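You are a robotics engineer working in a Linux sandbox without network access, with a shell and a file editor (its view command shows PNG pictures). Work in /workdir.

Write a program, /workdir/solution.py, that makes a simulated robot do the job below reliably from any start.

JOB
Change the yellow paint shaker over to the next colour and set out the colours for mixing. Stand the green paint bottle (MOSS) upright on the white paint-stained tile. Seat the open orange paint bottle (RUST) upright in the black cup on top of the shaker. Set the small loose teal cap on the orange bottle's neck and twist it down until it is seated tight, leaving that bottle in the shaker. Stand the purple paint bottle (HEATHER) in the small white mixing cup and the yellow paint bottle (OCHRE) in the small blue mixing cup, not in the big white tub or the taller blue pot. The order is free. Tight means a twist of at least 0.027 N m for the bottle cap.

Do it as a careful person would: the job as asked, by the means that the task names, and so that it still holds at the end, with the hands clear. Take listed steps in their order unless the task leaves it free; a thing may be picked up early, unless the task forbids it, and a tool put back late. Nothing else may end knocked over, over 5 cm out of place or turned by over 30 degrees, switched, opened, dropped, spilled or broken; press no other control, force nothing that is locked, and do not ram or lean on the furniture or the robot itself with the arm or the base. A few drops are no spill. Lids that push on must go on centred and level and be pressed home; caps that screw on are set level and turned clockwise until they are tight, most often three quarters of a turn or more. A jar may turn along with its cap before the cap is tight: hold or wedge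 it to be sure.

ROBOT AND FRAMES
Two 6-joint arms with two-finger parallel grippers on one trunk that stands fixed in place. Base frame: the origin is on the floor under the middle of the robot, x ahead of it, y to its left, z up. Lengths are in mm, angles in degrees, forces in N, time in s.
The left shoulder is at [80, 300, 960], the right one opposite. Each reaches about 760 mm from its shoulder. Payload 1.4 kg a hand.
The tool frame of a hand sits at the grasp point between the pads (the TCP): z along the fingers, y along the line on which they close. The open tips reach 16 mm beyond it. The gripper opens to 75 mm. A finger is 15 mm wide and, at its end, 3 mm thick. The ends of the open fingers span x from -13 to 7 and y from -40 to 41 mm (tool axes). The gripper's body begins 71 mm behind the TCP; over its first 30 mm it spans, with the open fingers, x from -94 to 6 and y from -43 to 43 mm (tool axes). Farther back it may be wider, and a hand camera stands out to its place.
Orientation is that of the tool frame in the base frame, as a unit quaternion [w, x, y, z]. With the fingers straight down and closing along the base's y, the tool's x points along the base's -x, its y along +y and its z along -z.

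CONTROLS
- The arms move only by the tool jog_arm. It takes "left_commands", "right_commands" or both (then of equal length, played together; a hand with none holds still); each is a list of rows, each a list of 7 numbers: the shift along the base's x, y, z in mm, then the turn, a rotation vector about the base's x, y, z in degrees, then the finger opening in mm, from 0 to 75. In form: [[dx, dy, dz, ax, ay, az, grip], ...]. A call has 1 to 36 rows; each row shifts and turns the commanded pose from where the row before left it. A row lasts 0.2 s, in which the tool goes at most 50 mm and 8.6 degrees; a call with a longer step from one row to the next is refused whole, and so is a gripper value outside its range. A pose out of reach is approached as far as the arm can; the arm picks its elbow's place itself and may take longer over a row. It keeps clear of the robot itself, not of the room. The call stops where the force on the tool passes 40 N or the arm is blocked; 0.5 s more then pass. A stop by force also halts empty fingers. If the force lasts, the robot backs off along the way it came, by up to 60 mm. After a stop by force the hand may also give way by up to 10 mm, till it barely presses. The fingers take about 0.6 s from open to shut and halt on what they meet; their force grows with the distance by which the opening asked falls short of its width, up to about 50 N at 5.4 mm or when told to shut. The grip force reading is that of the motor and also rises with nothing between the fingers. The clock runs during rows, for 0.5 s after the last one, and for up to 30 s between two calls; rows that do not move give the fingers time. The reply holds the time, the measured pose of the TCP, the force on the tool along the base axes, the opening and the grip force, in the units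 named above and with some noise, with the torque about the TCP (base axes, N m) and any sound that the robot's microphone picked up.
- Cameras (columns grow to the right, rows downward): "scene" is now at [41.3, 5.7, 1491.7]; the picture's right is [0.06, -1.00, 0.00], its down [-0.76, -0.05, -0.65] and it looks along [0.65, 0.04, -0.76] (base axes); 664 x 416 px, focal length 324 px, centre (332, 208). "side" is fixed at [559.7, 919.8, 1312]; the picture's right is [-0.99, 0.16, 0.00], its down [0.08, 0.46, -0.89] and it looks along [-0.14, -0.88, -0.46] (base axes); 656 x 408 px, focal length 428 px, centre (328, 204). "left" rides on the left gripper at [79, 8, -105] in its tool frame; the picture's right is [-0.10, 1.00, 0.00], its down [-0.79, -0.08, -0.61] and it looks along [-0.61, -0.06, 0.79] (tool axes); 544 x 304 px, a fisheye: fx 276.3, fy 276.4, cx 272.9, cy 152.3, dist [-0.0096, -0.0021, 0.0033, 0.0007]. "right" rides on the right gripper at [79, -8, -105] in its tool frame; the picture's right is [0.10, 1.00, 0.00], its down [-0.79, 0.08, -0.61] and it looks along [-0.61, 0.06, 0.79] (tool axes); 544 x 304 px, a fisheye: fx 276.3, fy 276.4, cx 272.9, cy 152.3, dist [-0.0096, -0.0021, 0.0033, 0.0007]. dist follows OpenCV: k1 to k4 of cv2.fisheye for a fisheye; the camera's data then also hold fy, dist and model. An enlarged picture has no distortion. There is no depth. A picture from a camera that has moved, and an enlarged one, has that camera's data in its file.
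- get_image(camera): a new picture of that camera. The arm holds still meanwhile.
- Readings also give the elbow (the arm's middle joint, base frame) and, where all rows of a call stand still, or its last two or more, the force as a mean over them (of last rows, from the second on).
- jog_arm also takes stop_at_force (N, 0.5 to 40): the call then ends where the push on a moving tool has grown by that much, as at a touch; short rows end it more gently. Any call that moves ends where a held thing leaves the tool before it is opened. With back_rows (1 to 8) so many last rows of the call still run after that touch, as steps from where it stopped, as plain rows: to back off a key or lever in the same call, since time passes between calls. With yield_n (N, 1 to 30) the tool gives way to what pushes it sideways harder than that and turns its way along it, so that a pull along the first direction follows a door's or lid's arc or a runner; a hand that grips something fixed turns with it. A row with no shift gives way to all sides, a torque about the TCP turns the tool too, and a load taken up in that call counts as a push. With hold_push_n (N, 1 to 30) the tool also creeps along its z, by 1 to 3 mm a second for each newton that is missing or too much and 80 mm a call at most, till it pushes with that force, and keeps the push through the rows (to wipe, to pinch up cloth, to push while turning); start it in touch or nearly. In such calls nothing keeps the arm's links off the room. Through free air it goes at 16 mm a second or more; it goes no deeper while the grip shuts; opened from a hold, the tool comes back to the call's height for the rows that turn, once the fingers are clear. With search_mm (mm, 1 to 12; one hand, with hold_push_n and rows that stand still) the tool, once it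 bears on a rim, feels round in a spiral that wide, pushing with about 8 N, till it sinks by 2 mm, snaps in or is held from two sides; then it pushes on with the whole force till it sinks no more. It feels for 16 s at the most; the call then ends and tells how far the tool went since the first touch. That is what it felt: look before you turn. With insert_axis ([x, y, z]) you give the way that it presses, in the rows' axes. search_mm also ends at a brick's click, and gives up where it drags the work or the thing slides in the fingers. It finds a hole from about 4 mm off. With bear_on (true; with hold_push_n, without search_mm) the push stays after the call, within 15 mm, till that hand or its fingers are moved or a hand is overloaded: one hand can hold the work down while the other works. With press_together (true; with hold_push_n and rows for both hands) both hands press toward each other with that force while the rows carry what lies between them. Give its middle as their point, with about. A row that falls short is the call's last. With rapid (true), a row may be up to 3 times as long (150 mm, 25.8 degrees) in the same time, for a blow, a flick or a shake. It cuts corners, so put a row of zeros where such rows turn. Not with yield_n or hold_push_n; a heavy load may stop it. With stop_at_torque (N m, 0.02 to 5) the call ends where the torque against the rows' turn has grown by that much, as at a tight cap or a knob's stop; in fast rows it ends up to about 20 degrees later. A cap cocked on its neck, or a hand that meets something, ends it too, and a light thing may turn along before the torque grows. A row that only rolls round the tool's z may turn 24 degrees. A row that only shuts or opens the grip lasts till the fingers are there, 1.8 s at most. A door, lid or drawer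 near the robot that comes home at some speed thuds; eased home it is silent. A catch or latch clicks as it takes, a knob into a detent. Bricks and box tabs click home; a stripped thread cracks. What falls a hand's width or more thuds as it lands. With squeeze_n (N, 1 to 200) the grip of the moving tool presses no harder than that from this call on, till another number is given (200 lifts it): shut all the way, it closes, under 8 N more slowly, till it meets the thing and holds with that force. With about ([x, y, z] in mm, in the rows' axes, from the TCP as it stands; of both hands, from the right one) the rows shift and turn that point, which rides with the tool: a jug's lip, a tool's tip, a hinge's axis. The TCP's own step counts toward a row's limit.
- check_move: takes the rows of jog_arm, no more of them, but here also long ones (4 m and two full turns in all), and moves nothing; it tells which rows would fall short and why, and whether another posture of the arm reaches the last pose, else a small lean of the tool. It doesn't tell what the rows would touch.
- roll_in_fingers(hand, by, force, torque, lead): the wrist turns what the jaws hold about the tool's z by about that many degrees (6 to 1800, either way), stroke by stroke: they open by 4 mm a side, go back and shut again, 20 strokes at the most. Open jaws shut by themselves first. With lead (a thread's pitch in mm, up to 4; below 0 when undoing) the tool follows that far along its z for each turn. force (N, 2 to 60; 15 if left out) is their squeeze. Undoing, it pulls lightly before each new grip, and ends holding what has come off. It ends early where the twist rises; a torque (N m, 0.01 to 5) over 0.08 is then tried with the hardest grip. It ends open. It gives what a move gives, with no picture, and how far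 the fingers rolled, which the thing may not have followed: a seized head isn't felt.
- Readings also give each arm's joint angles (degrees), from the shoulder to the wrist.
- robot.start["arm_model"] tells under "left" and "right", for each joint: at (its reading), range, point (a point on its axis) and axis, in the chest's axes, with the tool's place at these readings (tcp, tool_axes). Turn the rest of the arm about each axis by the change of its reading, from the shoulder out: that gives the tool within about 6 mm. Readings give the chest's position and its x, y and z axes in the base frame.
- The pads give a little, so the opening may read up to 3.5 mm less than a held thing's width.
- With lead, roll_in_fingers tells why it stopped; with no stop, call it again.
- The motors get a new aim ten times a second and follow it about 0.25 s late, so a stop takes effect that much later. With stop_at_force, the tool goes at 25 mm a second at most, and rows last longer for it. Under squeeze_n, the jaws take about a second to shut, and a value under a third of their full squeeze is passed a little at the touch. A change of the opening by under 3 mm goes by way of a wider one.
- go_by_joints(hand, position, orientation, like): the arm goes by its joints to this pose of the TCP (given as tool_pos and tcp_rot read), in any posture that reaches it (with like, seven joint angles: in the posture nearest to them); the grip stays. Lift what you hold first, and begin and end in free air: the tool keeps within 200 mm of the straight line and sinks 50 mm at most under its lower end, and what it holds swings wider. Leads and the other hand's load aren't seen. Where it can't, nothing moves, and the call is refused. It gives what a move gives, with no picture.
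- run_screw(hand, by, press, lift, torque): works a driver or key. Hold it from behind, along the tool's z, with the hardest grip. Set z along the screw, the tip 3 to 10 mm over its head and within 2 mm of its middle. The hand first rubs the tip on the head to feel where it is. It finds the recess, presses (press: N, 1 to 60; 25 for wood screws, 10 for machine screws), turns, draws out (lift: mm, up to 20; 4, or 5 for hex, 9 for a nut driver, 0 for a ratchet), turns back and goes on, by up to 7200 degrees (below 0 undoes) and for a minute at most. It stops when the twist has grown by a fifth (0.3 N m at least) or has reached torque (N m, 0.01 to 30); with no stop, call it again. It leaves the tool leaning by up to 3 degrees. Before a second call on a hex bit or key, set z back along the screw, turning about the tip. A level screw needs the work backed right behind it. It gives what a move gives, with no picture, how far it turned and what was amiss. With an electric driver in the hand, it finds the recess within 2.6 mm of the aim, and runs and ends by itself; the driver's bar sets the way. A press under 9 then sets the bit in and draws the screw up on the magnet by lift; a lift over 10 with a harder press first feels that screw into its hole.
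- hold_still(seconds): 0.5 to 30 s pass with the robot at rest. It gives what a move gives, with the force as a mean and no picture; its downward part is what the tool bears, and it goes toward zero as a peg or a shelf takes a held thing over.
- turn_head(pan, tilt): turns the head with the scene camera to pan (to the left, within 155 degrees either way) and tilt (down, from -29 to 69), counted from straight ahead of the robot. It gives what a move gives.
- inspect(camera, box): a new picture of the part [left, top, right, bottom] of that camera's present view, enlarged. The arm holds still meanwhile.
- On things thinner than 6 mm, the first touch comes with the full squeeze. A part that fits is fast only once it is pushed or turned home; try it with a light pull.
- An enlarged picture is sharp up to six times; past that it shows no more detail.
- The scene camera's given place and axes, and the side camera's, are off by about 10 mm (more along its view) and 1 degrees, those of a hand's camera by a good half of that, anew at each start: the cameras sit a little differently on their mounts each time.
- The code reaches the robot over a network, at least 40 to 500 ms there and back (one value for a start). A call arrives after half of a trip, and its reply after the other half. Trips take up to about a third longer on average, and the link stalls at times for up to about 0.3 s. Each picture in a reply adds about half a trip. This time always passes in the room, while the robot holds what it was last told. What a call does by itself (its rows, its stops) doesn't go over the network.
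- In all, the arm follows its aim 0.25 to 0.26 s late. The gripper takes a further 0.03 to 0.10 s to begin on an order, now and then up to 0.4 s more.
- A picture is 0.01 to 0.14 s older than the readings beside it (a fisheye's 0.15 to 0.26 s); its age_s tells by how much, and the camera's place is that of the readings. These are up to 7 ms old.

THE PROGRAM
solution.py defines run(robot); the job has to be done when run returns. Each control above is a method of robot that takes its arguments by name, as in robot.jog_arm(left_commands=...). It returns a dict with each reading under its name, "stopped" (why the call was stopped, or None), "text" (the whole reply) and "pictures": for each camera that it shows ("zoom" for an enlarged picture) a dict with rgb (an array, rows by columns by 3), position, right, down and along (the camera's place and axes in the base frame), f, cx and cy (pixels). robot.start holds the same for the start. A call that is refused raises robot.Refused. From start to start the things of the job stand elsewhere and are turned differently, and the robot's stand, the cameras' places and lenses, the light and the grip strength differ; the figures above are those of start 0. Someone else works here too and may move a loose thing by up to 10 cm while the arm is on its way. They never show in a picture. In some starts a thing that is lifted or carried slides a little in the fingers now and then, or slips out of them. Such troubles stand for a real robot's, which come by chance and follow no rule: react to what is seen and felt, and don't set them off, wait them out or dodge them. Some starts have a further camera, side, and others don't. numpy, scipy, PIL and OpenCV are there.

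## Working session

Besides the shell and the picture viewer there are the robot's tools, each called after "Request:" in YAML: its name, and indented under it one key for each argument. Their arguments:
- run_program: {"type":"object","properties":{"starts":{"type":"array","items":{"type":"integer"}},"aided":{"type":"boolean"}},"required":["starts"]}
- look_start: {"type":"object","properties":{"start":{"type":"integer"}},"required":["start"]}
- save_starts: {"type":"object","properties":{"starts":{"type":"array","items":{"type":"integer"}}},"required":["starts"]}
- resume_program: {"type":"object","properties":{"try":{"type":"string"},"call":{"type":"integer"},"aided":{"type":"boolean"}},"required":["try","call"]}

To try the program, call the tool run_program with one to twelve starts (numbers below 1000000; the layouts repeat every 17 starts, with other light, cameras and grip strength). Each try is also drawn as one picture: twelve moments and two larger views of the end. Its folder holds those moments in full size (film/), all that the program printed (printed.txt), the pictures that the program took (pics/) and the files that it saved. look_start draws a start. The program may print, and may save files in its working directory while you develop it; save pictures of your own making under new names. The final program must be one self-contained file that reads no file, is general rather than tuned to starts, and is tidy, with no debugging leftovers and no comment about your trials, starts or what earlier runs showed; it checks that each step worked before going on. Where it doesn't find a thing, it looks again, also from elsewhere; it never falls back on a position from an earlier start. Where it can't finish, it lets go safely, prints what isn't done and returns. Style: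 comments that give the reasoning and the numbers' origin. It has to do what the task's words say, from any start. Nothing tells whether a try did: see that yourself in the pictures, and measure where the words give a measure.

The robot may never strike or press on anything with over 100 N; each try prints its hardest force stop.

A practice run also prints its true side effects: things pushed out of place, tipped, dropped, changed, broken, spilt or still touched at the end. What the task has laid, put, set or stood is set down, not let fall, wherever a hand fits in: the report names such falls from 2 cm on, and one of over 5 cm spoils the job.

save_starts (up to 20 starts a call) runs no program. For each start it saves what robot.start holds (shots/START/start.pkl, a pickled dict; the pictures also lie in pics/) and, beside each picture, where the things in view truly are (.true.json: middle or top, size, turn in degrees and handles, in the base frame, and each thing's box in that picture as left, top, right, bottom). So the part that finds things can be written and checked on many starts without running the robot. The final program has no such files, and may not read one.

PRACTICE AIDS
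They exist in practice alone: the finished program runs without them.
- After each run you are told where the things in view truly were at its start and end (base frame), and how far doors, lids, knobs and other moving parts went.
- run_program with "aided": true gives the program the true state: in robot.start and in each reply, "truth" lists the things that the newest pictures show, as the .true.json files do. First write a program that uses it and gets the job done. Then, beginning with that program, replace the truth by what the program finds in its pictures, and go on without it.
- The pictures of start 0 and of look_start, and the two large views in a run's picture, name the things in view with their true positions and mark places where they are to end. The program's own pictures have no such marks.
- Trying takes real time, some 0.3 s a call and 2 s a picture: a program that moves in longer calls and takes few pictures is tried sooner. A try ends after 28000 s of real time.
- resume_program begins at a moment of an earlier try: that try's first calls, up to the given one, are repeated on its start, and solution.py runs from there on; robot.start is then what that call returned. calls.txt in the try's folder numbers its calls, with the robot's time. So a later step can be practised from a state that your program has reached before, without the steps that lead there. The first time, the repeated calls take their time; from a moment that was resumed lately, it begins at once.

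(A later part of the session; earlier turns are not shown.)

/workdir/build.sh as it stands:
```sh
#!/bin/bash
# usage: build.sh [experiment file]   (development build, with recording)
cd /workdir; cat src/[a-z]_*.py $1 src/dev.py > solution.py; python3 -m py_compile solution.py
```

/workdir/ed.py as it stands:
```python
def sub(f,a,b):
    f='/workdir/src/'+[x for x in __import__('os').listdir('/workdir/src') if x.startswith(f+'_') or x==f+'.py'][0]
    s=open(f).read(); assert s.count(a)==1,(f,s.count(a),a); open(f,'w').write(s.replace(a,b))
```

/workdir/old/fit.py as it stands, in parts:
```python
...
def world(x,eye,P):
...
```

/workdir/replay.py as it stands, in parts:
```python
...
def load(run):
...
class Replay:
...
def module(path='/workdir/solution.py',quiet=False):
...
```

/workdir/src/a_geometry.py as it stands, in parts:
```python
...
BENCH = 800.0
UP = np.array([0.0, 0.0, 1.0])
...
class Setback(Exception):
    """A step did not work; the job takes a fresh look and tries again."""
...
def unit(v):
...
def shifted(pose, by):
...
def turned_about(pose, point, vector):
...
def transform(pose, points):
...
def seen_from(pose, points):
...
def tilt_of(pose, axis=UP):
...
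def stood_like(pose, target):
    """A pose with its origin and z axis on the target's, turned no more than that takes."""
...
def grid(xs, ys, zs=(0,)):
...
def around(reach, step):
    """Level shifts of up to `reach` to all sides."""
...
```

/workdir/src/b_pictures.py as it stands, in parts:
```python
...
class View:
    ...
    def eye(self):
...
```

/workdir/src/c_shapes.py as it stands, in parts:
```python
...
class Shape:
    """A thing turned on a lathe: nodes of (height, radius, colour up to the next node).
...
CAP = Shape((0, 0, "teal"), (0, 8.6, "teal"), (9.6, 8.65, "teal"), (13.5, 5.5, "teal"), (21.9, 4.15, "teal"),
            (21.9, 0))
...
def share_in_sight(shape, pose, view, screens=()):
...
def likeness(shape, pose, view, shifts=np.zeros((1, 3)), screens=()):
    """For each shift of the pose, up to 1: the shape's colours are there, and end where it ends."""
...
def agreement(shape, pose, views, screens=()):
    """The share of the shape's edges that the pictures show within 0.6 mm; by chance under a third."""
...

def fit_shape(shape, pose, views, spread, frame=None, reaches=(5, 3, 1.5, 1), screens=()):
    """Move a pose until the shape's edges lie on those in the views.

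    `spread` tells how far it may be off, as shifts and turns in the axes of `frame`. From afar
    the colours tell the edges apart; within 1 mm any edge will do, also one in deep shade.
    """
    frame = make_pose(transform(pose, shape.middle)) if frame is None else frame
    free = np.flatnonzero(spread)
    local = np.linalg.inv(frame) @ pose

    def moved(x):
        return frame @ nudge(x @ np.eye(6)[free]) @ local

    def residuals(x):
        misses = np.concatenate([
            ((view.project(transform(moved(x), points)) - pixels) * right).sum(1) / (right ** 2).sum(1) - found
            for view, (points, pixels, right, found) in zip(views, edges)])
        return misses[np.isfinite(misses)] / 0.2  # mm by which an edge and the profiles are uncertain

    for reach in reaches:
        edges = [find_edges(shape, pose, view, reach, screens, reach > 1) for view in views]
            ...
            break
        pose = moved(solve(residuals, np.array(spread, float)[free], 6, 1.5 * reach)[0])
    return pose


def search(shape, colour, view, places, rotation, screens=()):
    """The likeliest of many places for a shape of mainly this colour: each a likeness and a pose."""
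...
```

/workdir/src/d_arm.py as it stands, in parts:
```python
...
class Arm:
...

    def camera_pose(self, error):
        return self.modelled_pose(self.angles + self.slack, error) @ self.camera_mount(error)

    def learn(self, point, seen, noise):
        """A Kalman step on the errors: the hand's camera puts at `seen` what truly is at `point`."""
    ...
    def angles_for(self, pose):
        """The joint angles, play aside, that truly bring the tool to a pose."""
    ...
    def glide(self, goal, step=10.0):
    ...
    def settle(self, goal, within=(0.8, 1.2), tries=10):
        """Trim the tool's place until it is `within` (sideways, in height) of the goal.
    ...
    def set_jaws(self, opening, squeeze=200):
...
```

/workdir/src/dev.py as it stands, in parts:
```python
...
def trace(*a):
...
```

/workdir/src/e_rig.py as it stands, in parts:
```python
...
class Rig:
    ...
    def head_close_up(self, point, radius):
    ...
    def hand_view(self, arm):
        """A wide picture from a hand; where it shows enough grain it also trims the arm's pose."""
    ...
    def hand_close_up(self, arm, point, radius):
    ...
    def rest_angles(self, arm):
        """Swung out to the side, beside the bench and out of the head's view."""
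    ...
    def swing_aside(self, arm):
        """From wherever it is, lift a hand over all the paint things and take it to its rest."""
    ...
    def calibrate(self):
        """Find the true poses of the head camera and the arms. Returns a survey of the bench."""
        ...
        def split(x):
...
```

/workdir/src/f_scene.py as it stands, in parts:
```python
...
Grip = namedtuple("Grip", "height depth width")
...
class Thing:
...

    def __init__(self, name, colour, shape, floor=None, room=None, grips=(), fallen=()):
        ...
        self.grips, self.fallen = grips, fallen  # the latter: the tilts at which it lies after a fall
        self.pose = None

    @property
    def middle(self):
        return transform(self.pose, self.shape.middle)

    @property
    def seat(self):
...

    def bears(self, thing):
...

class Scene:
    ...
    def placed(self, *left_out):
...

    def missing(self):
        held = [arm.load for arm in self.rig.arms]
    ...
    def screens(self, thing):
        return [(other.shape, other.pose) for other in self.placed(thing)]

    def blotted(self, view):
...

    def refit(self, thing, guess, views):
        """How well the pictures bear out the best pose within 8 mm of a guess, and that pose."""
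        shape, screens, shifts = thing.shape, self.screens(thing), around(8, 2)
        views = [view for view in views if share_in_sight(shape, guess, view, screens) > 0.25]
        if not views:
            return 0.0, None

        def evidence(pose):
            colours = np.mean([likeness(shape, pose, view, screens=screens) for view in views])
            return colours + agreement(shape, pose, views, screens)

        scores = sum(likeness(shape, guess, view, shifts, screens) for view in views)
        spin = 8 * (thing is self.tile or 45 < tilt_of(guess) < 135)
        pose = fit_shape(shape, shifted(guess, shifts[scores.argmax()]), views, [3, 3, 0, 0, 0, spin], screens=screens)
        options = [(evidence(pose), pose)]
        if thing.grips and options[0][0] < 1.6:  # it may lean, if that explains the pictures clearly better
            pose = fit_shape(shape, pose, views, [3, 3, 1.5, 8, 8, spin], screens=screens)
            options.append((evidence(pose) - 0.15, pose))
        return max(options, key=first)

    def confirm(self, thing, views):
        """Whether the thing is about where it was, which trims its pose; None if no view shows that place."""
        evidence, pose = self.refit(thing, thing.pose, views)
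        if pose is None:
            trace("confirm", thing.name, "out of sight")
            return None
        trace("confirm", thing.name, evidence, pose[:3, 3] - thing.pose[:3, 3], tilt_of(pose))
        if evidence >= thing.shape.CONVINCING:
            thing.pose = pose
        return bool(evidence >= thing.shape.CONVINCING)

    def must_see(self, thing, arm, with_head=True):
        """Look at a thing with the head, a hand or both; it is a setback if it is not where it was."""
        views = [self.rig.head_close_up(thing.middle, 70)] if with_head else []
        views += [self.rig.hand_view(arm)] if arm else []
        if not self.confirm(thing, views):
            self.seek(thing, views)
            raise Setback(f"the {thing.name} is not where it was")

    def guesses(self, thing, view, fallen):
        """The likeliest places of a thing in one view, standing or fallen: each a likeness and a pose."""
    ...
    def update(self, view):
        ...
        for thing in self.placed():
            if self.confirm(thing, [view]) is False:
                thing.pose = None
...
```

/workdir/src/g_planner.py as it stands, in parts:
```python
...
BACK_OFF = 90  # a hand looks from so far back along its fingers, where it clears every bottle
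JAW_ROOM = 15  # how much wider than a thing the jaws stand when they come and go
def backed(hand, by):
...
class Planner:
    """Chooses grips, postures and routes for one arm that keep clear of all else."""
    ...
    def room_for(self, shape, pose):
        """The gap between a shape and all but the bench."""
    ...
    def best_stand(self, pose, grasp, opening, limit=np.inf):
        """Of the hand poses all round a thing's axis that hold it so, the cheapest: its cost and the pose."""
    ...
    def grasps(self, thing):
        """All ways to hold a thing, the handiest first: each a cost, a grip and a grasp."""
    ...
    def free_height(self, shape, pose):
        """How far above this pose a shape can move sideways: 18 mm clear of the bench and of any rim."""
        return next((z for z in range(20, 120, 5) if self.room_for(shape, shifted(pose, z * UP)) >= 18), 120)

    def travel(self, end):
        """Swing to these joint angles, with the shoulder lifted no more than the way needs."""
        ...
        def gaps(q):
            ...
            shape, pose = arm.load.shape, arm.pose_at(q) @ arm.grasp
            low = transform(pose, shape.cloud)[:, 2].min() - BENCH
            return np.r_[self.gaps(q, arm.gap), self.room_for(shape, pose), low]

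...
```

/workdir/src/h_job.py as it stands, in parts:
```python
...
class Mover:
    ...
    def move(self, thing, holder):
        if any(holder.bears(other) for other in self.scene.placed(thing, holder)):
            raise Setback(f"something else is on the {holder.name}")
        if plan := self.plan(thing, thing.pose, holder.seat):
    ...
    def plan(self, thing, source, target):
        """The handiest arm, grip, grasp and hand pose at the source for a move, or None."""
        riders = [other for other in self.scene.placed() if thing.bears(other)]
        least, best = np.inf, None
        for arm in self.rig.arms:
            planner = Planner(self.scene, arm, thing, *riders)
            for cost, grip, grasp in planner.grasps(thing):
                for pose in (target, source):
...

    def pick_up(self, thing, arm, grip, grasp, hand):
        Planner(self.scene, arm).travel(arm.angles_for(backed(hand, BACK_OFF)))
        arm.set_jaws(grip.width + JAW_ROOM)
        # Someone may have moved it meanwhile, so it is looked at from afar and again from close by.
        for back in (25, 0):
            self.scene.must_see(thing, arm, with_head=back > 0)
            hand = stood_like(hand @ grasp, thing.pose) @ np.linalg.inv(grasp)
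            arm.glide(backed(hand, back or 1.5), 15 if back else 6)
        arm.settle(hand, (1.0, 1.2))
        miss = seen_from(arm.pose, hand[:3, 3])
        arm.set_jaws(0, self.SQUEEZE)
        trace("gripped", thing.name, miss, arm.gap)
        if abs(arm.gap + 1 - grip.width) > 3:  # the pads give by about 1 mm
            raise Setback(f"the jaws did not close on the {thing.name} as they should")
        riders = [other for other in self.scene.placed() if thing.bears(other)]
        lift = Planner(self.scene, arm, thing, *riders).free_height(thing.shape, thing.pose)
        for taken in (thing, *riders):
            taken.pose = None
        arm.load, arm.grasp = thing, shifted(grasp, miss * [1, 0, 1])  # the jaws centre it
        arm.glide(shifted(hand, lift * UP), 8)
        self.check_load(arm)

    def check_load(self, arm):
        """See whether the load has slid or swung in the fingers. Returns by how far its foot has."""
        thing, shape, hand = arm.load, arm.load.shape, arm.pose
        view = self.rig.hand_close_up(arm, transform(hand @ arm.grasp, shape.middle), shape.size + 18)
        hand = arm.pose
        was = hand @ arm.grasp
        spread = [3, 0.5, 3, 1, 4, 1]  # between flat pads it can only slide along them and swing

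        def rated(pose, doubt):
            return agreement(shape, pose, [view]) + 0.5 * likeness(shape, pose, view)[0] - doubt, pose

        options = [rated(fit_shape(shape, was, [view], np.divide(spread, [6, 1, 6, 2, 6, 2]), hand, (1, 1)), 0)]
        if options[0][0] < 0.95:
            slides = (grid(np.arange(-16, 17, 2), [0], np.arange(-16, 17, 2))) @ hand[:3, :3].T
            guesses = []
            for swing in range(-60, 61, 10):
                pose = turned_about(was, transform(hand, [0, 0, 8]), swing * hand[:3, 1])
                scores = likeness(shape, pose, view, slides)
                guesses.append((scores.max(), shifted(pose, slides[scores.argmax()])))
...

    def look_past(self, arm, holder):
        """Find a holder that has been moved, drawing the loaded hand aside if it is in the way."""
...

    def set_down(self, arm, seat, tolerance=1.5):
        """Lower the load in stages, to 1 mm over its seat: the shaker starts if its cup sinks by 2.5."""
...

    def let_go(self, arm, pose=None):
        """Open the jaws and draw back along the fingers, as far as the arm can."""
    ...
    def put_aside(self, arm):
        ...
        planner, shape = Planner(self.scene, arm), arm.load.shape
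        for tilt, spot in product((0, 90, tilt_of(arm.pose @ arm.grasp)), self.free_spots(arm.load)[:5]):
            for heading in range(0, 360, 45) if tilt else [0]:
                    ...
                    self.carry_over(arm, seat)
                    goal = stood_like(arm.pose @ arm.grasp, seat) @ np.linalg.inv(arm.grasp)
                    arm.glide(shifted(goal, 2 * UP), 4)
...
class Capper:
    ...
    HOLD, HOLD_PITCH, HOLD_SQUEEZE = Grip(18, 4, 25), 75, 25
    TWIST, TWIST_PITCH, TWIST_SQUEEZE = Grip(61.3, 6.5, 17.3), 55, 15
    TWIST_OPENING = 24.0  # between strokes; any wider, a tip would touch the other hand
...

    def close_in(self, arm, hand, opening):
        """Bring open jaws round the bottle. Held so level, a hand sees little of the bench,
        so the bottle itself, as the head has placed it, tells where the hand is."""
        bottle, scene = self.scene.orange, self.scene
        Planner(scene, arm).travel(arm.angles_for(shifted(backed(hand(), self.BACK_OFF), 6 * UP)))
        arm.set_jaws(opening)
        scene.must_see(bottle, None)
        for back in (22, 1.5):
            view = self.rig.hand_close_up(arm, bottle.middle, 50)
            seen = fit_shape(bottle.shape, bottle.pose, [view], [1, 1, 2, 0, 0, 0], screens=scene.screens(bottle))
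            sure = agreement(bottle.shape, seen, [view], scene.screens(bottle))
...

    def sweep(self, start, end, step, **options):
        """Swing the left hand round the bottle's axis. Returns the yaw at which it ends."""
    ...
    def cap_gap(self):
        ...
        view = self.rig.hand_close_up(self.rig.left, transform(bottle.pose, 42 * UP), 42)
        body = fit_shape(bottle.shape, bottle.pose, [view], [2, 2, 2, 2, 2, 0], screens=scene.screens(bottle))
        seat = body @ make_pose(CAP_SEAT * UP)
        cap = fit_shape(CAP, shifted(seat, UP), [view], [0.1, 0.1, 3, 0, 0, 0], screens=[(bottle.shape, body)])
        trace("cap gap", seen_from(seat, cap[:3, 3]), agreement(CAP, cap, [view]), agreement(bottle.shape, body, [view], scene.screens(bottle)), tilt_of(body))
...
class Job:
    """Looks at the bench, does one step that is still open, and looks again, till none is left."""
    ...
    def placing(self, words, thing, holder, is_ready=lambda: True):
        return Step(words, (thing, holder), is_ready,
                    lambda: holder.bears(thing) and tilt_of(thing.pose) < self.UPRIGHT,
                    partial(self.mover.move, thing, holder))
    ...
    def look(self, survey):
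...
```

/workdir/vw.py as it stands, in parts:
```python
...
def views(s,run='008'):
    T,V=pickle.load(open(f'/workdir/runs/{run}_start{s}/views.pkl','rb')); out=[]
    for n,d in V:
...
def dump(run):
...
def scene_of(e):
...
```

```bash
cd /workdir; cat > /tmp/e2.py <<'E'
import sys; sys.path.insert(0,'/workdir')
from ed import sub
s=open('/workdir/src/f_scene.py').read()
a=s.index('    def refit('); b=s.index('    def guesses(')
s=s[:a]+'''    def refit(self, thing, guess, views):
        """How well the pictures bear out the best pose within 8 mm of a guess, and that pose."""
        shape, screens, shifts = thing.shape, self.screens(thing), around(8, 2)
        views = [view for view in views if share_in_sight(shape, guess, view, screens) > 0.25]
        if not views:
            return 0.0, None
        spin = 8 * (thing is self.tile or 45 < tilt_of(guess) < 135)
        level, leaning = [3, 3, 0, 0, 0, spin], [3, 3, 1.5, 8, 8, spin]
        best = fit_shape(shape, guess, views, level, screens, reaches=(1.5, 1))
        if best[0] < shape.CONVINCING + 0.35:
            scores = sum(likeness(shape, guess, view, shifts, screens) for view in views)
            best = max(best, fit_shape(shape, shifted(guess, shifts[scores.argmax()]), views, level, screens), key=first)
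        if thing.grips and best[0] < 1.5:  # it may lean, if that explains the pictures clearly better
            evidence, pose = fit_shape(shape, best[1], views, leaning, screens)
            best = max(best, (evidence - 0.15, pose), key=first)
        return best

    def confirm(self, thing, view):
        """Whether the head sees the thing about where it was; None if that place is out of its sight."""
        evidence, pose = self.refit(thing, thing.pose, [view])
        if pose is None:
            trace("confirm", thing.name, "out of sight")
            return None
        trace("confirm", thing.name, evidence, pose[:3, 3] - thing.pose[:3, 3], tilt_of(pose), share_in_sight(thing.shape, pose, view))
        # Where a thing is expected, look-alikes are no concern. Half hidden by an arm, it is placed too poorly.
        if evidence >= Shape.CONVINCING and share_in_sight(thing.shape, pose, view) > 0.7:
            thing.pose = pose
        return bool(evidence >= Shape.CONVINCING)

    def steer_by(self, thing, arm):
        """Whether a hand sees the thing where the head has placed it. If so, that tells where the hand is."""
        view = self.rig.hand_view(arm)
        shape, screens = thing.shape, self.screens(thing)
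        shifts = around(6, 1.5) @ view.pose[:3, :3].T
        scores = likeness(shape, thing.pose, view, shifts, screens) - 0.005 * np.linalg.norm(shifts, axis=1)
        evidence, pose = max((fit_shape(shape, shifted(thing.pose, shift), [view], [2, 2, 2, 0, 0, 0], screens, (2, 1))
                              for shift in (0 * UP, shifts[scores.argmax()])), key=first)
        miss, sight = pose[:3, 3] - thing.pose[:3, 3], unit(thing.middle - view.eye)
        trace("steer by", thing.name, evidence, miss - miss @ sight * sight, miss @ sight, share_in_sight(shape, pose, view, screens))
        if evidence >= Shape.CONVINCING:  # one picture tells little along its line of sight
            arm.learn(thing.middle, thing.middle + miss, 0.4 ** 2 * np.eye(3) + 3 ** 2 * np.outer(sight, sight))
        return evidence >= Shape.CONVINCING

    def sees(self, thing, arm, with_head=True):
        """Whether the head or a hand finds the thing where it was: someone may have moved it."""
        by_head = with_head and self.confirm(thing, self.rig.head_close_up(thing.middle, 70))
        return self.steer_by(thing, arm) or by_head or (not with_head and self.sees(thing, arm))

    def must_see(self, thing, arm, with_head=True):
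        if not self.sees(thing, arm, with_head):
            raise Setback(f"the {thing.name} is not where it was")

'''+s[b:]
open('/workdir/src/f_scene.py','w').write(s)
sub('f','''        return [(other.shape, other.pose) for other in self.placed(thing)]
''','''        held = [(arm.load.shape, arm.load_pose) for arm in self.rig.arms if arm.load not in (None, thing)]
        return held + [(other.shape, other.pose) for other in self.placed(thing)]
''')
sub('f','''self.confirm(thing, [view]) is False''','''self.confirm(thing, view) is False''')
sub('d','''    def camera_pose(self, error):''','''    @property
    def load_pose(self):
        return self.pose @ self.grasp

    def camera_pose(self, error):''')
sub('c','''def fit_shape(shape, pose, views, spread, frame=None, reaches=(5, 3, 1.5, 1), screens=()):
    """Move a pose until the shape's edges lie on those in the views.
''','''def fit_shape(shape, pose, views, spread, screens, reaches=(5, 3, 1.5, 1), frame=None):
    """Move a pose until the shape's edges lie on those in the views. Returns the evidence for it, and the pose.
''')
sub('c','''6, 1.5 * reach)[0])
    return pose
''','''6, 1.5 * reach)[0])
    colours = np.mean([likeness(shape, pose, view, screens=screens) for view in views])
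    return colours + agreement(shape, pose, views, screens), pose
''')
E
python3 /tmp/e2.py; ./build.sh; cat > t_conf.py <<'E'
import vw,numpy as np,sys,collections,time,types
S=vw.S; np.set_printoptions(precision=2,suppress=True)
D=collections.defaultdict(list)
for run in sys.argv[1:]:
    last={}
    for e in vw.dump(run):
        if e['kind']!='confirm' or e['name'] not in('tile','shaker'): continue
        sc,th=vw.scene_of(e); sc.rig=types.SimpleNamespace(arms=[])
        for v in e['views']:
            if v.camera!='scene': continue
            t=time.time(); ev,p=sc.refit(th,th.pose,[v])
            if p is None: continue
            ev2,p2=sc.refit(th,S.shifted(th.pose,[4,-5,0]),[v])
            D[run,th.name].append((ev,*p[:2,3],ev2,*(p2-p)[:2,3],time.time()-t))
for k,v in D.items(): v=np.array(v); print(k,len(v),'ev',v[:,0].min().round(2),np.median(v[:,0]).round(2),'ptp',np.ptp(v[:,1:3],axis=0),'ev2',v[:,3].min().round(2),np.abs(v[:,4:6]).max(0),v[:,6].mean().round(2))
E
export OMP_NUM_THREADS=1; python3 t_conf.py 013_start0 013_start9 014_start1 014_start2 & python3 t_conf.py 014_start3 014_start4 014_start5 014_start6; wait
```

```text
('013_start0', 'tile') 5 ev 1.75 2.0 ptp [0.12 0.43] ev2 1.75 [0.02 0.04] 0.06
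('013_start0', 'shaker') 5 ev 1.62 1.66 ptp [0.13 0.15] ev2 1.62 [0.04 0.02] 0.27
('013_start9', 'tile') 4 ev 1.79 2.0 ptp [0.03 0.39] ev2 1.81 [0.02 0.03] 0.05
('013_start9', 'shaker') 4 ev 1.51 1.73 ptp [1.12 0.55] ev2 1.69 [1.09 0.48] 0.16
('014_start1', 'tile') 12 ev 1.75 2.0 ptp [0.06 0.53] ev2 1.75 [0.01 0.07] 0.07
('014_start1', 'shaker') 13 ev 1.53 1.73 ptp [0.85 0.29] ev2 1.69 [0.82 0.29] 0.24
('014_start2', 'tile') 7 ev 1.79 2.0 ptp [0.05 0.17] ev2 1.79 [0.06 0.08] 0.05
('014_start2', 'shaker') 7 ev 1.58 1.7 ptp [0.87 0.28] ev2 1.66 [0.71 0.22] 0.21
('014_start3', 'tile') 10 ev 1.79 1.99 ptp [0.09 0.31] ev2 1.79 [0.08 0.1 ] 0.06
('014_start3', 'shaker') 9 ev 1.65 1.67 ptp [0.17 0.12] ev2 1.65 [0.06 0.02] 0.3
('014_start4', 'tile') 10 ev 1.71 2.0 ptp [0.43 0.17] ev2 1.36 [1.32 2.16] 0.06
('014_start4', 'shaker') 12 ev 1.63 1.75 ptp [0.85 0.42] ev2 1.63 [0.62 0.29] 0.19
('014_start5', 'tile') 8 ev 1.88 2.0 ptp [0.14 0.09] ev2 1.88 [0.08 0.08] 0.07
('014_start5', 'shaker') 8 ev 1.67 1.72 ptp [0.18 0.1 ] ev2 1.66 [0.11 0.09] 0.18
('014_start6', 'tile') 8 ev 1.71 1.99 ptp [0.12 0.43] ev2 1.7 [0.08 0.19] 0.06
('014_start6', 'shaker') 8 ev 1.5 1.53 ptp [0.83 0.28] ev2 1.51 [0.6  0.11] 0.18
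```

```bash
cd /workdir; cat > /tmp/e3.py <<'E'
import sys; sys.path.insert(0,'/workdir')
from ed import sub
s=open('/workdir/src/h_job.py').read()
a=s.index('    def pick_up('); b=s.index('    def look_past(')
s=s[:a]+'''    def pick_up(self, thing, arm, grip, grasp, hand):
        Planner(self.scene, arm).travel(arm.angles_for(backed(hand, BACK_OFF)))
        arm.set_jaws(grip.width + JAW_ROOM)
        # Someone may have moved it meanwhile, so it is looked at from afar and again from close by.
        for back in (25, 0):
            self.scene.must_see(thing, arm, with_head=back > 0)
            hand = stood_like(hand @ grasp, thing.pose) @ np.linalg.inv(grasp)
            arm.glide(backed(hand, back or 1.5), 15 if back else 6)
        arm.settle(hand, (1.0, 1.2))
        arm.set_jaws(0, self.SQUEEZE)
        miss, source = seen_from(arm.pose, hand[:3, 3]), thing.pose
        trace("gripped", thing.name, miss, arm.gap)
        if abs(arm.gap + 1 - grip.width) > 3:  # the pads give by about 1 mm
            raise Setback(f"the jaws did not close on the {thing.name} as they should")
        for taken in (*self.scene.riders(thing), thing):
            taken.pose = None
        arm.load, arm.grasp = thing, shifted(grasp, miss * [1, 0, 1])  # the jaws centre it
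        if self.check_load(arm) > 4:  # then it is held by a pad's very edge
            self.let_go(arm, source)
            raise Setback(f"the {thing.name} rolled away as the jaws closed")
        thing.set_down = False

    def check_load(self, arm):
        """See whether the load has slid or swung in the fingers. Returns by how far its foot has."""
        shape, screens = arm.load.shape, self.scene.screens(arm.load)
        middle = transform(arm.load_pose, shape.middle)
        views = [self.rig.hand_close_up(arm, middle, shape.size + 18)]
        hand, was = arm.pose, arm.load_pose
        evidence, pose = fit_shape(shape, was, views, [0.5] * 6, screens, (1, 1), hand)
        if evidence < 1.4:
            # The hand's camera hardly sees a swing toward itself; the head does, if it sees past the hand.
            views += [view for view in [self.rig.head_close_up(middle, 70)]
                      if share_in_sight(shape, was, view, screens) > 0.3]
            evidence, pose = find_in_hand(shape, was, hand, views, screens)
        trace("in hand", arm.load.name, evidence, len(views), pose[:3, 3] - was[:3, 3], tilt_of(pose, was[:3, 2]), arm.gap)
        if arm.gap < 5 or evidence < 0.8:
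            raise Setback(f"the {arm.load.name} is no longer properly in the hand")
        arm.grasp = np.linalg.inv(hand) @ pose
        return np.linalg.norm(pose[:3, 3] - was[:3, 3])

    def carry_over(self, arm, seat):
        """Lift the load straight out of whatever is round it, and bring it over a seat."""
        planner, shape = Planner(self.scene, arm), arm.load.shape
        _, hand = planner.best_stand(seat, arm.grasp, arm.gap + JAW_ROOM)
        if hand is None:
            raise Setback(f"the {arm.load.name} cannot be set there as it is held")
        if lift := planner.free_height(shape, arm.load_pose):
            arm.glide(shifted(arm.pose, lift * UP), 8)
        planner.travel(arm.angles_for(shifted(hand, planner.free_height(shape, seat) * UP)))

    def put_on(self, arm, holder):
        for _ in range(3):
            self.carry_over(arm, holder.seat)
            if self.scene.sees(holder, arm):
                return self.set_down(arm, holder.seat, holder)
            self.look_past(arm, holder)
        raise Setback(f"the {holder.name} does not stay where it was")

'''+s[b:]
a=s.index('    def set_down('); b=s.index('    def let_go(')
s=s[:a]+'''    def set_down(self, arm, seat, holder=None):
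        """Lower the load in stages and let it go just short of its seat: the shaker starts if its cup
        sinks by 2.5 mm. The cap stays above the thread, on which it would bear if a little off centre."""
        thing = arm.load
        last, tolerance = (2.5, 0.7) if holder is self.scene.orange else (1, 1.3)

        def come_to(height, within):
            goal = shifted(stood_like(arm.load_pose, seat), height * UP) @ np.linalg.inv(arm.grasp)
            arm.glide(goal, 6 if height > 8 else 3)
            arm.settle(goal, within)
            trace("come to", height, arm.load_pose[:3, 3] - seat[:3, 3])

        if self.check_load(arm) > 6:
            self.carry_over(arm, seat)
        come_to(Planner(self.scene, arm).free_height(thing.shape, seat), (2, 4))
        for _ in range(3):
            come_to(last + 10, (1.5 * tolerance, 3))
            if self.check_load(arm) < 2:
                break
        if holder is not None:
            self.scene.must_see(holder, arm, with_head=False)
        come_to(last + 3, (tolerance, 1.5))
        come_to(last, (2 * tolerance, 1.5))
        thing.set_down = True
        self.let_go(arm, seat)

'''+s[b:]
open('/workdir/src/h_job.py','w').write(s)
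sub('h','''        riders = [other for other in self.scene.placed() if thing.bears(other)]
        least, best = np.inf, None
        for arm in self.rig.arms:
            planner = Planner(self.scene, arm, thing, *riders)
''','''        least, best = np.inf, None
        for arm in self.rig.arms:
            planner = Planner(self.scene, arm, thing, *self.scene.riders(thing))
''')
sub('h','''        if any(holder.bears(other) for other in self.scene.placed(thing, holder)):
''','''        if any(other is not thing for other in self.scene.riders(holder)):
''')
sub('f','''    def missing(self):''','''    def riders(self, holder):
        return [thing for thing in self.placed(holder) if holder.bears(thing)]

    def missing(self):''')
sub('f','''        self.pose = None

    @property
    def middle''','''        self.pose = None
        self.set_down = True  # false from a lift on, and so after a slip

    @property
    def middle''')
sub('h','''lambda: holder.bears(thing) and tilt_of(thing.pose) < self.UPRIGHT,''','''lambda: holder.bears(thing) and tilt_of(thing.pose) < self.UPRIGHT and thing.set_down,''')
sub('g','''        return next((z for z in range(20, 120, 5) if self.room_for(shape, shifted(pose, z * UP)) >= 18), 120)''',
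'''        low = transform(pose, shape.cloud)[:, 2].min() - BENCH
        return next((z for z in range(0, 120, 4) if min(low + z, self.room_for(shape, shifted(pose, z * UP))) > 15), 120)''')
sub('g','18 mm clear','15 mm clear')
sub('c','''def search(''','''def find_in_hand(shape, was, hand, views, screens):
    """Find a shape that has moved between flat pads, where it can only slide along them and swing."""
    slides = grid(np.arange(-16, 17, 2), [0], np.arange(-16, 17, 2)) @ hand[:3, :3].T
    guesses = []
    for swing in range(-60, 61, 10):
        pose = turned_about(was, transform(hand, [0, 0, 8]), swing * hand[:3, 1])
        scores = np.mean([likeness(shape, pose, view, slides, screens) for view in views], axis=0)
        guesses.append((scores.max() - 0.002 * abs(swing), shifted(pose, slides[scores.argmax()])))
    fits = [fit_shape(shape, guess, views, [3, 0.5, 3, 1, 4, 1], screens, frame=hand)
            for _, guess in [(0, was), *sorted(guesses, key=first)[-4:]]]
    fits.append(fit_shape(shape, was, views, [0.5] * 6, screens, (1, 1), hand))
    # Leaning toward a camera and away from it look alike, so a change has to be clearly better.
    return max(fits, key=lambda fit: fit[0] - 0.005 * tilt_of(fit[1], was[:3, 2])
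               - 0.03 * min(4, np.linalg.norm((fit[1] - was)[:3, 3])))


def search(''')
# capper
s=open('/workdir/src/h_job.py').read()
a=s.index('    def close_in('); b=s.index('    def sweep(')
s=s[:a]+'''    def close_in(self, arm, hand, opening):
        """Bring open jaws round the bottle, sinking a little on the way so as to pass over the cup's rim."""
        Planner(self.scene, arm).travel(arm.angles_for(shifted(backed(hand(), self.BACK_OFF), 6 * UP)))
        arm.set_jaws(opening)
        for back in (22, 1.5):
            self.scene.must_see(self.scene.orange, arm, with_head=False)
            arm.glide(shifted(backed(hand(), back), 0.15 * back * UP), 6)
        arm.settle(hand(), (1.0, 1.2))

'''+s[b:]
open('/workdir/src/h_job.py','w').write(s)
sub('h','''Grip(61.3, 6.5, 17.3), 55, 15''','''Grip(61.3, 6.5, 17.3), 55, 25''')
sub('h','''        body = fit_shape(bottle.shape, bottle.pose, [view], [2, 2, 2, 2, 2, 0], screens=scene.screens(bottle))''','''        _, body = fit_shape(bottle.shape, bottle.pose, [view], [2, 2, 2, 2, 2, 0], scene.screens(bottle))''')
sub('h','''        cap = fit_shape(CAP, shifted(seat, UP), [view], [0.1, 0.1, 3, 0, 0, 0], screens=[(bottle.shape, body)])''','''        _, cap = fit_shape(CAP, shifted(seat, UP), [view], [0.1, 0.1, 3, 0, 0, 0], [(bottle.shape, body)])''')
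sub('h','''tilt_of(arm.pose @ arm.grasp))''','''tilt_of(arm.load_pose))''')
sub('h','''stood_like(arm.pose @ arm.grasp, seat) @''','''stood_like(arm.load_pose, seat) @''')
E
python3 /tmp/e3.py; ./build.sh; cat > t_inhand.py <<'E'
import vw,numpy as np,sys,types,time
S=vw.S; np.set_printoptions(precision=1,suppress=True); rng=np.random.default_rng(0)
for run in sys.argv[1:]:
    D=vw.dump(run); ev0={}
    for p,e in zip(D,D[1:]):
        if e['kind']!='close' or not e['name']: continue
        sc,th=vw.scene_of(e); sc.rig=types.SimpleNamespace(arms=[]); v=e['views'][0]; sh=th.shape; hand=e['hand']; was=hand@e['grasp']; scr=sc.screens(th)
        b=0.012*(S.transform(was,sh.middle)-v.eye); v.pose=S.shifted(v.pose,b)
        if e['name'] in ev0: was=S.shifted(was,b)
        ev,P=S.fit_shape(sh,was,[v],[.5]*6,scr,(1,1),hand); ev0.setdefault(e['name'],[]).append(round(float(ev),2))
        if p['kind']=='confirm' and p['i']==e['i']-1:
            hv=p['views'][1]; share=S.share_in_sight(sh,P,hv,scr); o=[]
            for k in range(3):
                sw=rng.uniform(-25,25); W=S.shifted(S.turned_about(P,S.transform(hand,[0,0,8]),sw*hand[:3,1]),[0,0,rng.uniform(2,9)])
                for views in ([v],[v,hv])[:1+(share>0.3)]:
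                    t=time.time(); e2,Q=S.find_in_hand(sh,W,hand,views,scr); o.append(f'{len(views)}:{e2:.2f} {np.linalg.norm((Q-P)[:3,3]):.1f} {S.tilt_of(Q,P[:3,2]):.0f}d')
            print(run,e['name'][:6],f'{share:.2f} {time.time()-t:.0f}s',' | '.join(o))
    print(ev0)
E
export OMP_NUM_THREADS=1; python3 t_inhand.py 013_start9 014_start2 > /tmp/o1 & python3 t_inhand.py 014_start3 014_start5 >/tmp/o2; wait; cat /tmp/o1 /tmp/o2
```

```text
013_start9 green  0.85 1s 1:1.44 0.7 1d | 2:1.38 1.7 1d | 1:1.43 0.4 1d | 2:1.38 1.7 1d | 1:1.43 0.3 0d | 2:1.39 1.6 1d
013_start9 orange 0.41 1s 1:1.44 3.9 2d | 2:1.51 5.7 2d | 1:1.43 3.8 2d | 2:1.51 5.8 2d | 1:1.43 3.7 2d | 2:1.51 5.8 2d
013_start9 cap 0.44 0s 1:1.90 1.1 1d | 2:1.73 1.9 1d | 1:1.90 1.0 1d | 2:1.72 1.9 1d | 1:1.90 1.0 1d | 2:1.71 1.9 1d
{'green bottle': [1.55, 1.42, 1.42], 'orange bottle': [0.83, 0.85, 0.97, 1.42], 'cap': [1.76, 1.89, 1.83]}
014_start2 green  0.79 1s 1:1.46 0.8 0d | 2:1.27 1.0 0d | 1:1.45 0.7 0d | 2:1.26 0.9 0d | 1:1.46 0.7 0d | 2:1.27 0.9 0d
014_start2 orange 0.33 1s 1:1.46 0.1 0d | 2:1.54 1.4 0d | 1:1.34 2.8 3d | 2:1.54 1.4 1d | 1:1.36 2.4 3d | 2:1.55 1.4 0d
014_start2 cap 0.22 0s 1:1.81 0.4 1d | 1:1.82 0.6 2d | 1:1.82 0.5 2d
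014_start2 purple 0.83 1s 1:1.51 0.1 0d | 2:1.50 0.4 1d | 1:1.51 0.1 0d | 2:1.50 0.4 0d | 1:1.51 0.1 0d | 2:1.51 0.4 0d
014_start2 yellow 0.79 1s 1:1.56 0.5 0d | 2:1.48 0.9 0d | 1:1.56 0.2 0d | 2:1.47 0.9 0d | 1:1.57 0.6 1d | 2:1.48 0.9 0d
{'green bottle': [1.6, 1.42, 1.38], 'orange bottle': [1.38, 1.46, 1.37], 'cap': [1.77, 1.76, 1.89], 'purple bottle': [1.5, 1.5, 1.53], 'yellow bottle': [1.12, 1.55, 1.35]}
014_start3 green  0.81 1s 1:1.48 0.9 1d | 2:1.33 0.9 0d | 1:1.48 0.9 0d | 2:1.33 0.9 0d | 1:1.46 0.2 0d | 2:1.34 0.9 0d
014_start3 orange 0.42 1s 1:1.40 0.2 0d | 2:1.53 1.4 0d | 1:1.41 0.1 0d | 2:1.54 1.4 0d | 1:1.41 0.1 0d | 2:1.52 1.4 0d
014_start3 cap 0.24 0s 1:1.85 0.1 0d | 1:1.85 0.0 0d | 1:1.85 0.1 0d
014_start3 purple 0.82 1s 1:1.57 0.1 0d | 2:1.55 1.0 0d | 1:1.57 0.1 0d | 2:1.54 1.0 0d | 1:1.57 0.1 1d | 2:1.55 1.0 0d
014_start3 yellow 0.41 1s 1:1.56 0.3 1d | 2:1.34 2.7 2d | 1:1.56 0.3 1d | 2:1.31 2.7 2d | 1:1.56 0.4 1d | 2:1.32 2.7 2d
014_start3 green  0.45 1s 1:1.54 0.1 0d | 2:1.37 1.7 1d | 1:1.54 0.1 0d | 2:1.38 1.6 2d | 1:1.54 0.1 0d | 2:1.37 1.7 1d
{'green bottle': [1.28, 1.45, 1.45, 1.12, 1.53, 1.47], 'orange bottle': [1.41, 1.4, 1.42], 'cap': [1.74, 1.84, 1.87], 'purple bottle': [1.5, 1.56, 1.68], 'yellow bottle': [1.53, 1.53, 1.23]}
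014_start5 green  0.81 1s 1:1.40 0.1 0d | 2:1.37 1.1 0d | 1:1.40 0.0 0d | 2:1.35 1.1 0d | 1:1.43 0.4 1d | 2:1.35 1.1 0d
014_start5 orange 0.46 1s 1:1.32 0.2 0d | 2:1.48 1.3 0d | 1:1.32 0.1 0d | 2:1.44 1.4 0d | 1:1.31 0.1 0d | 2:1.48 1.3 0d
014_start5 cap 0.33 0s 1:1.83 1.1 6d | 2:1.56 3.3 9d | 1:1.83 0.6 2d | 2:1.71 0.8 1d | 1:1.83 0.6 2d | 2:1.73 0.8 0d
014_start5 purple 0.37 1s 1:1.59 0.0 0d | 2:1.52 1.3 1d | 1:1.58 0.0 0d | 2:1.52 1.3 1d | 1:1.58 0.0 0d | 2:1.51 1.4 1d
014_start5 yellow 0.85 1s 1:1.52 0.0 0d | 2:1.53 0.9 0d | 1:1.52 0.1 0d | 2:1.52 1.0 0d | 1:1.53 0.2 0d | 2:1.53 1.0 0d
{'green bottle': [1.57, 1.39, 1.39], 'orange bottle': [1.32, 1.3, 1.31], 'cap': [1.77, 1.81, 1.83], 'purple bottle': [1.63, 1.58, 1.58], 'yellow bottle': [1.57, 1.53, 1.44]}
```

```bash
cd /workdir; cat > /tmp/e4.py <<'E'
import sys; sys.path.insert(0,'/workdir')
from ed import sub
s=open('/workdir/src/h_job.py').read()
a=s.index('        shape, screens = arm.load.shape, self.scene.screens(arm.load)'); b=s.index('        if arm.gap < 5 or evidence')
s=s[:a]+'''        shape = arm.load.shape
        view = self.rig.hand_close_up(arm, transform(arm.load_pose, shape.middle), shape.size + 18)
        hand, was = arm.pose, arm.load_pose
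        evidence, pose = find_in_hand(shape, was, hand, view, self.scene.screens(arm.load))
        trace("in hand", arm.load.name, evidence, pose[:3, 3] - was[:3, 3], tilt_of(pose, was[:3, 2]), arm.gap)
'''+s[b:]
open('/workdir/src/h_job.py','w').write(s)
s=open('/workdir/src/c_shapes.py').read()
a=s.index('def find_in_hand('); b=s.index('def search(')
s=s[:a]+'''def find_in_hand(shape, was, hand, view, screens):
    """Find a shape between flat pads, where it can only slide along them and swing."""
    fits = [fit_shape(shape, was, [view], [0.5] * 6, screens, (1, 1), hand)]
    if fits[0][0] < 1.45:
        slides = grid(np.arange(-16, 17, 2), [0], np.arange(-16, 17, 2)) @ hand[:3, :3].T
        guesses = []
        for swing in range(-60, 61, 10):
            pose = turned_about(was, transform(hand, [0, 0, 8]), swing * hand[:3, 1])
            scores = likeness(shape, pose, view, slides, screens)
            guesses.append((scores.max() - 0.002 * abs(swing), shifted(pose, slides[scores.argmax()])))
        fits += [fit_shape(shape, guess, [view], [3, 0.5, 3, 1, 4, 1], screens, frame=hand)
                 for _, guess in [(0, was), *sorted(guesses, key=first)[-4:]]]
    # Leaning toward a camera and away from it look alike, so a change has to be clearly better.
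    return max(fits, key=lambda fit: fit[0] - 0.005 * tilt_of(fit[1], was[:3, 2])
               - 0.03 * min(4, np.linalg.norm((fit[1] - was)[:3, 3])))


'''+s[b:]
open('/workdir/src/c_shapes.py','w').write(s)
E
python3 /tmp/e4.py; ./build.sh; cat > world.py <<'E'
# a job frozen after its first look, for offline planning tests
import replay,pickle,os,types,numpy as np
S=replay.module(quiet=True); np.set_printoptions(precision=1,suppress=True,linewidth=200)
def job(run):
    f=f'/workdir/runs/{run}/world.pkl'; R=replay.Replay(run); J=S.Job(R); R.rec=R.rec if not os.path.exists(f) else []
    if not os.path.exists(f):
        for arm in J.rig.arms: J.rig.swing_aside(arm)
        J.look(J.rig.calibrate())
        pickle.dump(([a.error for a in J.rig.arms],[t.pose for t in J.scene.things],J.scene.clutter,J.rig.bench_area,J.rig.whole_scene.eye),open(f,'wb'))
    E,P,J.scene.clutter,J.rig.bench_area,eye=pickle.load(open(f,'rb')); J.rig.whole_scene=types.SimpleNamespace(eye=eye)
    for a,e in zip(J.rig.arms,E): a.error=e; a.angles=J.rig.rest_angles(a)
    for t,p in zip(J.scene.things,P): t.pose=p
    return J
def loud(): S.trace=lambda *a:print(' '.join(' '.join((f'{x:.2f}' if isinstance(x,float) else str(x)).split()) for x in a))
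E
cat > /tmp/t.py <<'E'
import sys; sys.path.insert(0,'/workdir')
from world import *
J=job('014_start2'); sc=J.scene; arm=J.rig.left; pl=S.Planner(sc,arm,sc.green)
for cost,grip,grasp in pl.grasps(sc.green)[:22]:
    print(tuple(grip),round(180-S.tilt_of(grasp)),round(cost,2),[round(pl.best_stand(p,grasp,grip.width+15)[0],2) for p in (sc.green.pose,sc.tile.seat)])
print(sc.green.pose[:3,3],sc.tile.pose[:3,3])
E
OMP_NUM_THREADS=1 python3 /tmp/t.py | sed 's/np.float64//g'
```

```text
(34, 13, 25) 38 0.0 [(1.61), (0.5)]
(34, 13, 25) 30 0.25 [(1.69), (0.5)]
(34, 13, 25) 45 0.25 [(1.55), (0.51)]
(34, 13, 25) 22 0.5 [(1.61), (0.4)]
(34, 13, 25) 52 0.5 [(1.51), (0.52)]
(34, 6.5, 25) 38 0.5 [(0.74), (0.1)]
(34, 13, 25) 15 0.75 [(3.36), (0.22)]
(34, 13, 25) 60 0.75 [(1.44), (2.26)]
(34, 6.5, 25) 30 0.75 [(0.66), (0.06)]
(34, 6.5, 25) 45 0.75 [(0.83), (0.09)]
(34, 13, 25) 7 1.0 [inf, (0.13)]
(34, 13, 25) 67 1.0 [(1.14), inf]
(34, 6.5, 25) 22 1.0 [(0.51), (0.03)]
(34, 6.5, 25) 52 1.0 [(0.93), (0.22)]
(61, 6.5, 17.3) 38 1.0 [(0.01), (0.03)]
(34, 13, 25) 0 1.25 [inf, (1.07)]
(34, 13, 25) 75 1.25 [(0.79), inf]
(34, 6.5, 25) 15 1.25 [inf, (0.02)]
(34, 6.5, 25) 60 1.25 [(0.92), (1.39)]
(61, 6.5, 17.3) 30 1.25 [(0.01), (0.03)]
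(61, 6.5, 17.3) 45 1.25 [(0.01), (0.03)]
(34, 13, 25) 7 1.5 [inf, (0.6)]
[517.2 145.3 866. ] [505.3 378.  800. ]
```

```bash
cd /workdir; python3 -c "
from ed import sub
sub('g','0.5 * rank + abs','0.5 * rank ** 2 + abs')
"; ./build.sh; python3 -m pyflakes solution.py 2>/dev/null | head; cp solution.py old/sol_015.py
```

```text
(no output)
```

Request:
run_program:
  starts: [7,8,10]
  aided: true

```text
start 7: the program ran to its end; ended at 482 s after 324 calls; force stops 0; side effects: none; picture: runs/015_start7/film.png
truly, at the start (base frame, mm): paint bottle middle [520.0, 150.0, 900.0], turned -90.0 degrees; palette tile middle [535.0, 407.0, 803.0], turned -91.0 degrees; paint bottle middle [575.0, 322.0, 834.0], turned -138.0 degrees; paint shaker cup top [520.0, 150.0, 866.0], turned -90.0 degrees; paint bottle middle [480.0, -400.0, 834.0], turned -90.0 degrees; mixing cup middle [634.0, -442.0, 821.0], turned 63.0 degrees; paint bottle middle [480.0, -260.0, 834.0], turned -90.0 degrees; mixing cup middle [571.0, -101.0, 821.0], turned 50.0 degrees; bottle cap middle [480.0, -260.0, 863.0], turned -90.0 degrees; bottle cap middle [460.0, 250.0, 811.0], turned -90.0 degrees; bottle cap middle [520.0, 150.0, 929.0], turned -90.0 degrees; bottle cap middle [480.0, -400.0, 863.0], turned -90.0 degrees; shaker cup middle [520.0, 150.0, 865.0], slid to -0.0 (shut 0.0, open 4.0); paint shaker middle [520.0, 150.0, 828.0], turned -90.0 degrees
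truly, at the end (base frame, mm): paint bottle middle [532.0, 406.0, 841.0], turned -62.0 degrees; palette tile middle [535.0, 407.0, 803.0], turned -91.0 degrees; paint bottle middle [518.0, 153.0, 900.0], turned -169.0 degrees; paint shaker cup top [520.0, 150.0, 866.0], turned -90.0 degrees; paint bottle middle [632.0, -441.0, 838.0], turned -90.0 degrees; mixing cup middle [634.0, -442.0, 821.0], turned 63.0 degrees; paint bottle middle [569.0, -102.0, 838.0], turned -69.0 degrees; mixing cup middle [571.0, -101.0, 821.0], turned 50.0 degrees
truly, parts that move: shaker cup slides from 0 (shut) to 4 (open) mm: -0 at the start, -0 to 0.2 on the way, -0 at the end
The cap turned by 360 degrees and then held against 0.08 N m.
The job is done.

start 8: the program ran to its end; ended at 496 s after 308 calls; force stops 0; side effects: none; picture: runs/015_start8/film.png
truly, at the start (base frame, mm): paint bottle middle [520.0, 150.0, 900.0], turned -90.0 degrees; palette tile middle [438.0, 414.0, 803.0], turned -79.0 degrees; paint bottle middle [449.0, 292.0, 834.0], turned -121.0 degrees; paint shaker cup top [520.0, 150.0, 866.0], turned -90.0 degrees; paint bottle middle [480.0, -400.0, 834.0], turned -90.0 degrees; mixing cup middle [566.0, -353.0, 821.0], turned -3.0 degrees; paint bottle middle [480.0, -260.0, 834.0], turned -90.0 degrees; mixing cup middle [516.0, -194.0, 821.0], turned -83.0 degrees; bottle cap middle [460.0, 250.0, 811.0], turned -90.0 degrees; bottle cap middle [520.0, 150.0, 929.0], turned -90.0 degrees; shaker cup middle [520.0, 150.0, 865.0], slid to -0.0 (shut 0.0, open 4.0); bottle cap middle [480.0, -260.0, 863.0], turned -90.0 degrees; paint shaker middle [520.0, 150.0, 828.0], turned -90.0 degrees; bottle cap middle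 [480.0, -400.0, 863.0], turned -90.0 degrees
truly, at the end (base frame, mm): paint bottle middle [436.0, 414.0, 841.0], turned -60.0 degrees; palette tile middle [438.0, 414.0, 803.0], turned -79.0 degrees; paint bottle middle [519.0, 152.0, 900.0], turned -140.0 degrees; paint shaker cup top [520.0, 150.0, 866.0], turned -90.0 degrees; paint bottle middle [562.0, -352.0, 838.0], turned -89.0 degrees; mixing cup middle [565.0, -353.0, 821.0], turned -3.0 degrees; paint bottle middle [517.0, -195.0, 838.0], turned -90.0 degrees; mixing cup middle [516.0, -194.0, 821.0], turned -83.0 degrees; bottle cap middle [436.0, 414.0, 870.0], turned -60.0 degrees
truly, parts that move: shaker cup slides from 0 (shut) to 4 (open) mm: -0 at the start, -0 to 0.2 on the way, -0 at the end; second bench drawer unit drawer slides from 0 (shut) to 475 (open) mm: 0 at the start, 0 to 0 on the way, 0 at the end
The cap turned by 357 degrees and then held against 0.08 N m.
The job is done.

start 10: the program ran to its end; ended at 538 s after 362 calls; force stops 0; side effects: none; picture: runs/015_start10/film.png
truly, at the start (base frame, mm): paint bottle middle [520.0, 150.0, 900.0], turned -90.0 degrees; palette tile middle [492.0, 457.0, 803.0], turned 174.0 degrees; paint bottle middle [552.0, 249.0, 834.0], turned 155.0 degrees; paint shaker cup top [520.0, 150.0, 866.0], turned -90.0 degrees; paint bottle middle [480.0, -400.0, 834.0], turned -90.0 degrees; mixing cup middle [572.0, -365.0, 821.0], turned -1.0 degrees; paint bottle middle [480.0, -260.0, 834.0], turned -90.0 degrees; mixing cup middle [628.0, -267.0, 821.0], turned -59.0 degrees; bottle cap middle [480.0, -260.0, 863.0], turned -90.0 degrees; bottle cap middle [480.0, -400.0, 863.0], turned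 -90.0 degrees; bottle cap middle [460.0, 250.0, 811.0], turned -90.0 degrees; bottle cap middle [520.0, 150.0, 929.0], turned -90.0 degrees; shaker cup middle [520.0, 150.0, 865.0], slid to -0.0 (shut 0.0, open 4.0); paint shaker middle [520.0, 150.0, 828.0], turned -90.0 degrees
truly, at the end (base frame, mm): paint bottle middle [490.0, 456.0, 841.0], turned -45.0 degrees; palette tile middle [492.0, 457.0, 803.0], turned 174.0 degrees; paint bottle middle [517.0, 150.0, 900.0], turned 132.0 degrees; paint shaker cup top [520.0, 150.0, 866.0], turned -90.0 degrees; paint bottle middle [569.0, -365.0, 838.0], turned -90.0 degrees; mixing cup middle [571.0, -365.0, 821.0], turned -1.0 degrees; paint bottle middle [626.0, -268.0, 838.0], turned 159.0 degrees; mixing cup middle [627.0, -267.0, 821.0], turned -59.0 degrees; bottle cap middle [490.0, 456.0, 870.0], turned -45.0 degrees
truly, parts that move: shaker cup slides from 0 (shut) to 4 (open) mm: -0 at the start, -0 to 0.2 on the way, -0 at the end; second bench drawer unit drawer slides from 0 (shut) to 475 (open) mm: 0 at the start, 0 to 0 on the way, 0 at the end
The cap turned by 363 degrees and then held against 0.08 N m.
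Setback while trying to stand the yellow bottle in the blue cup: the right arm stopped in row 8 (right hand): the held thing left the tool; the commanded pose is now the measured one.
The job is done.
```

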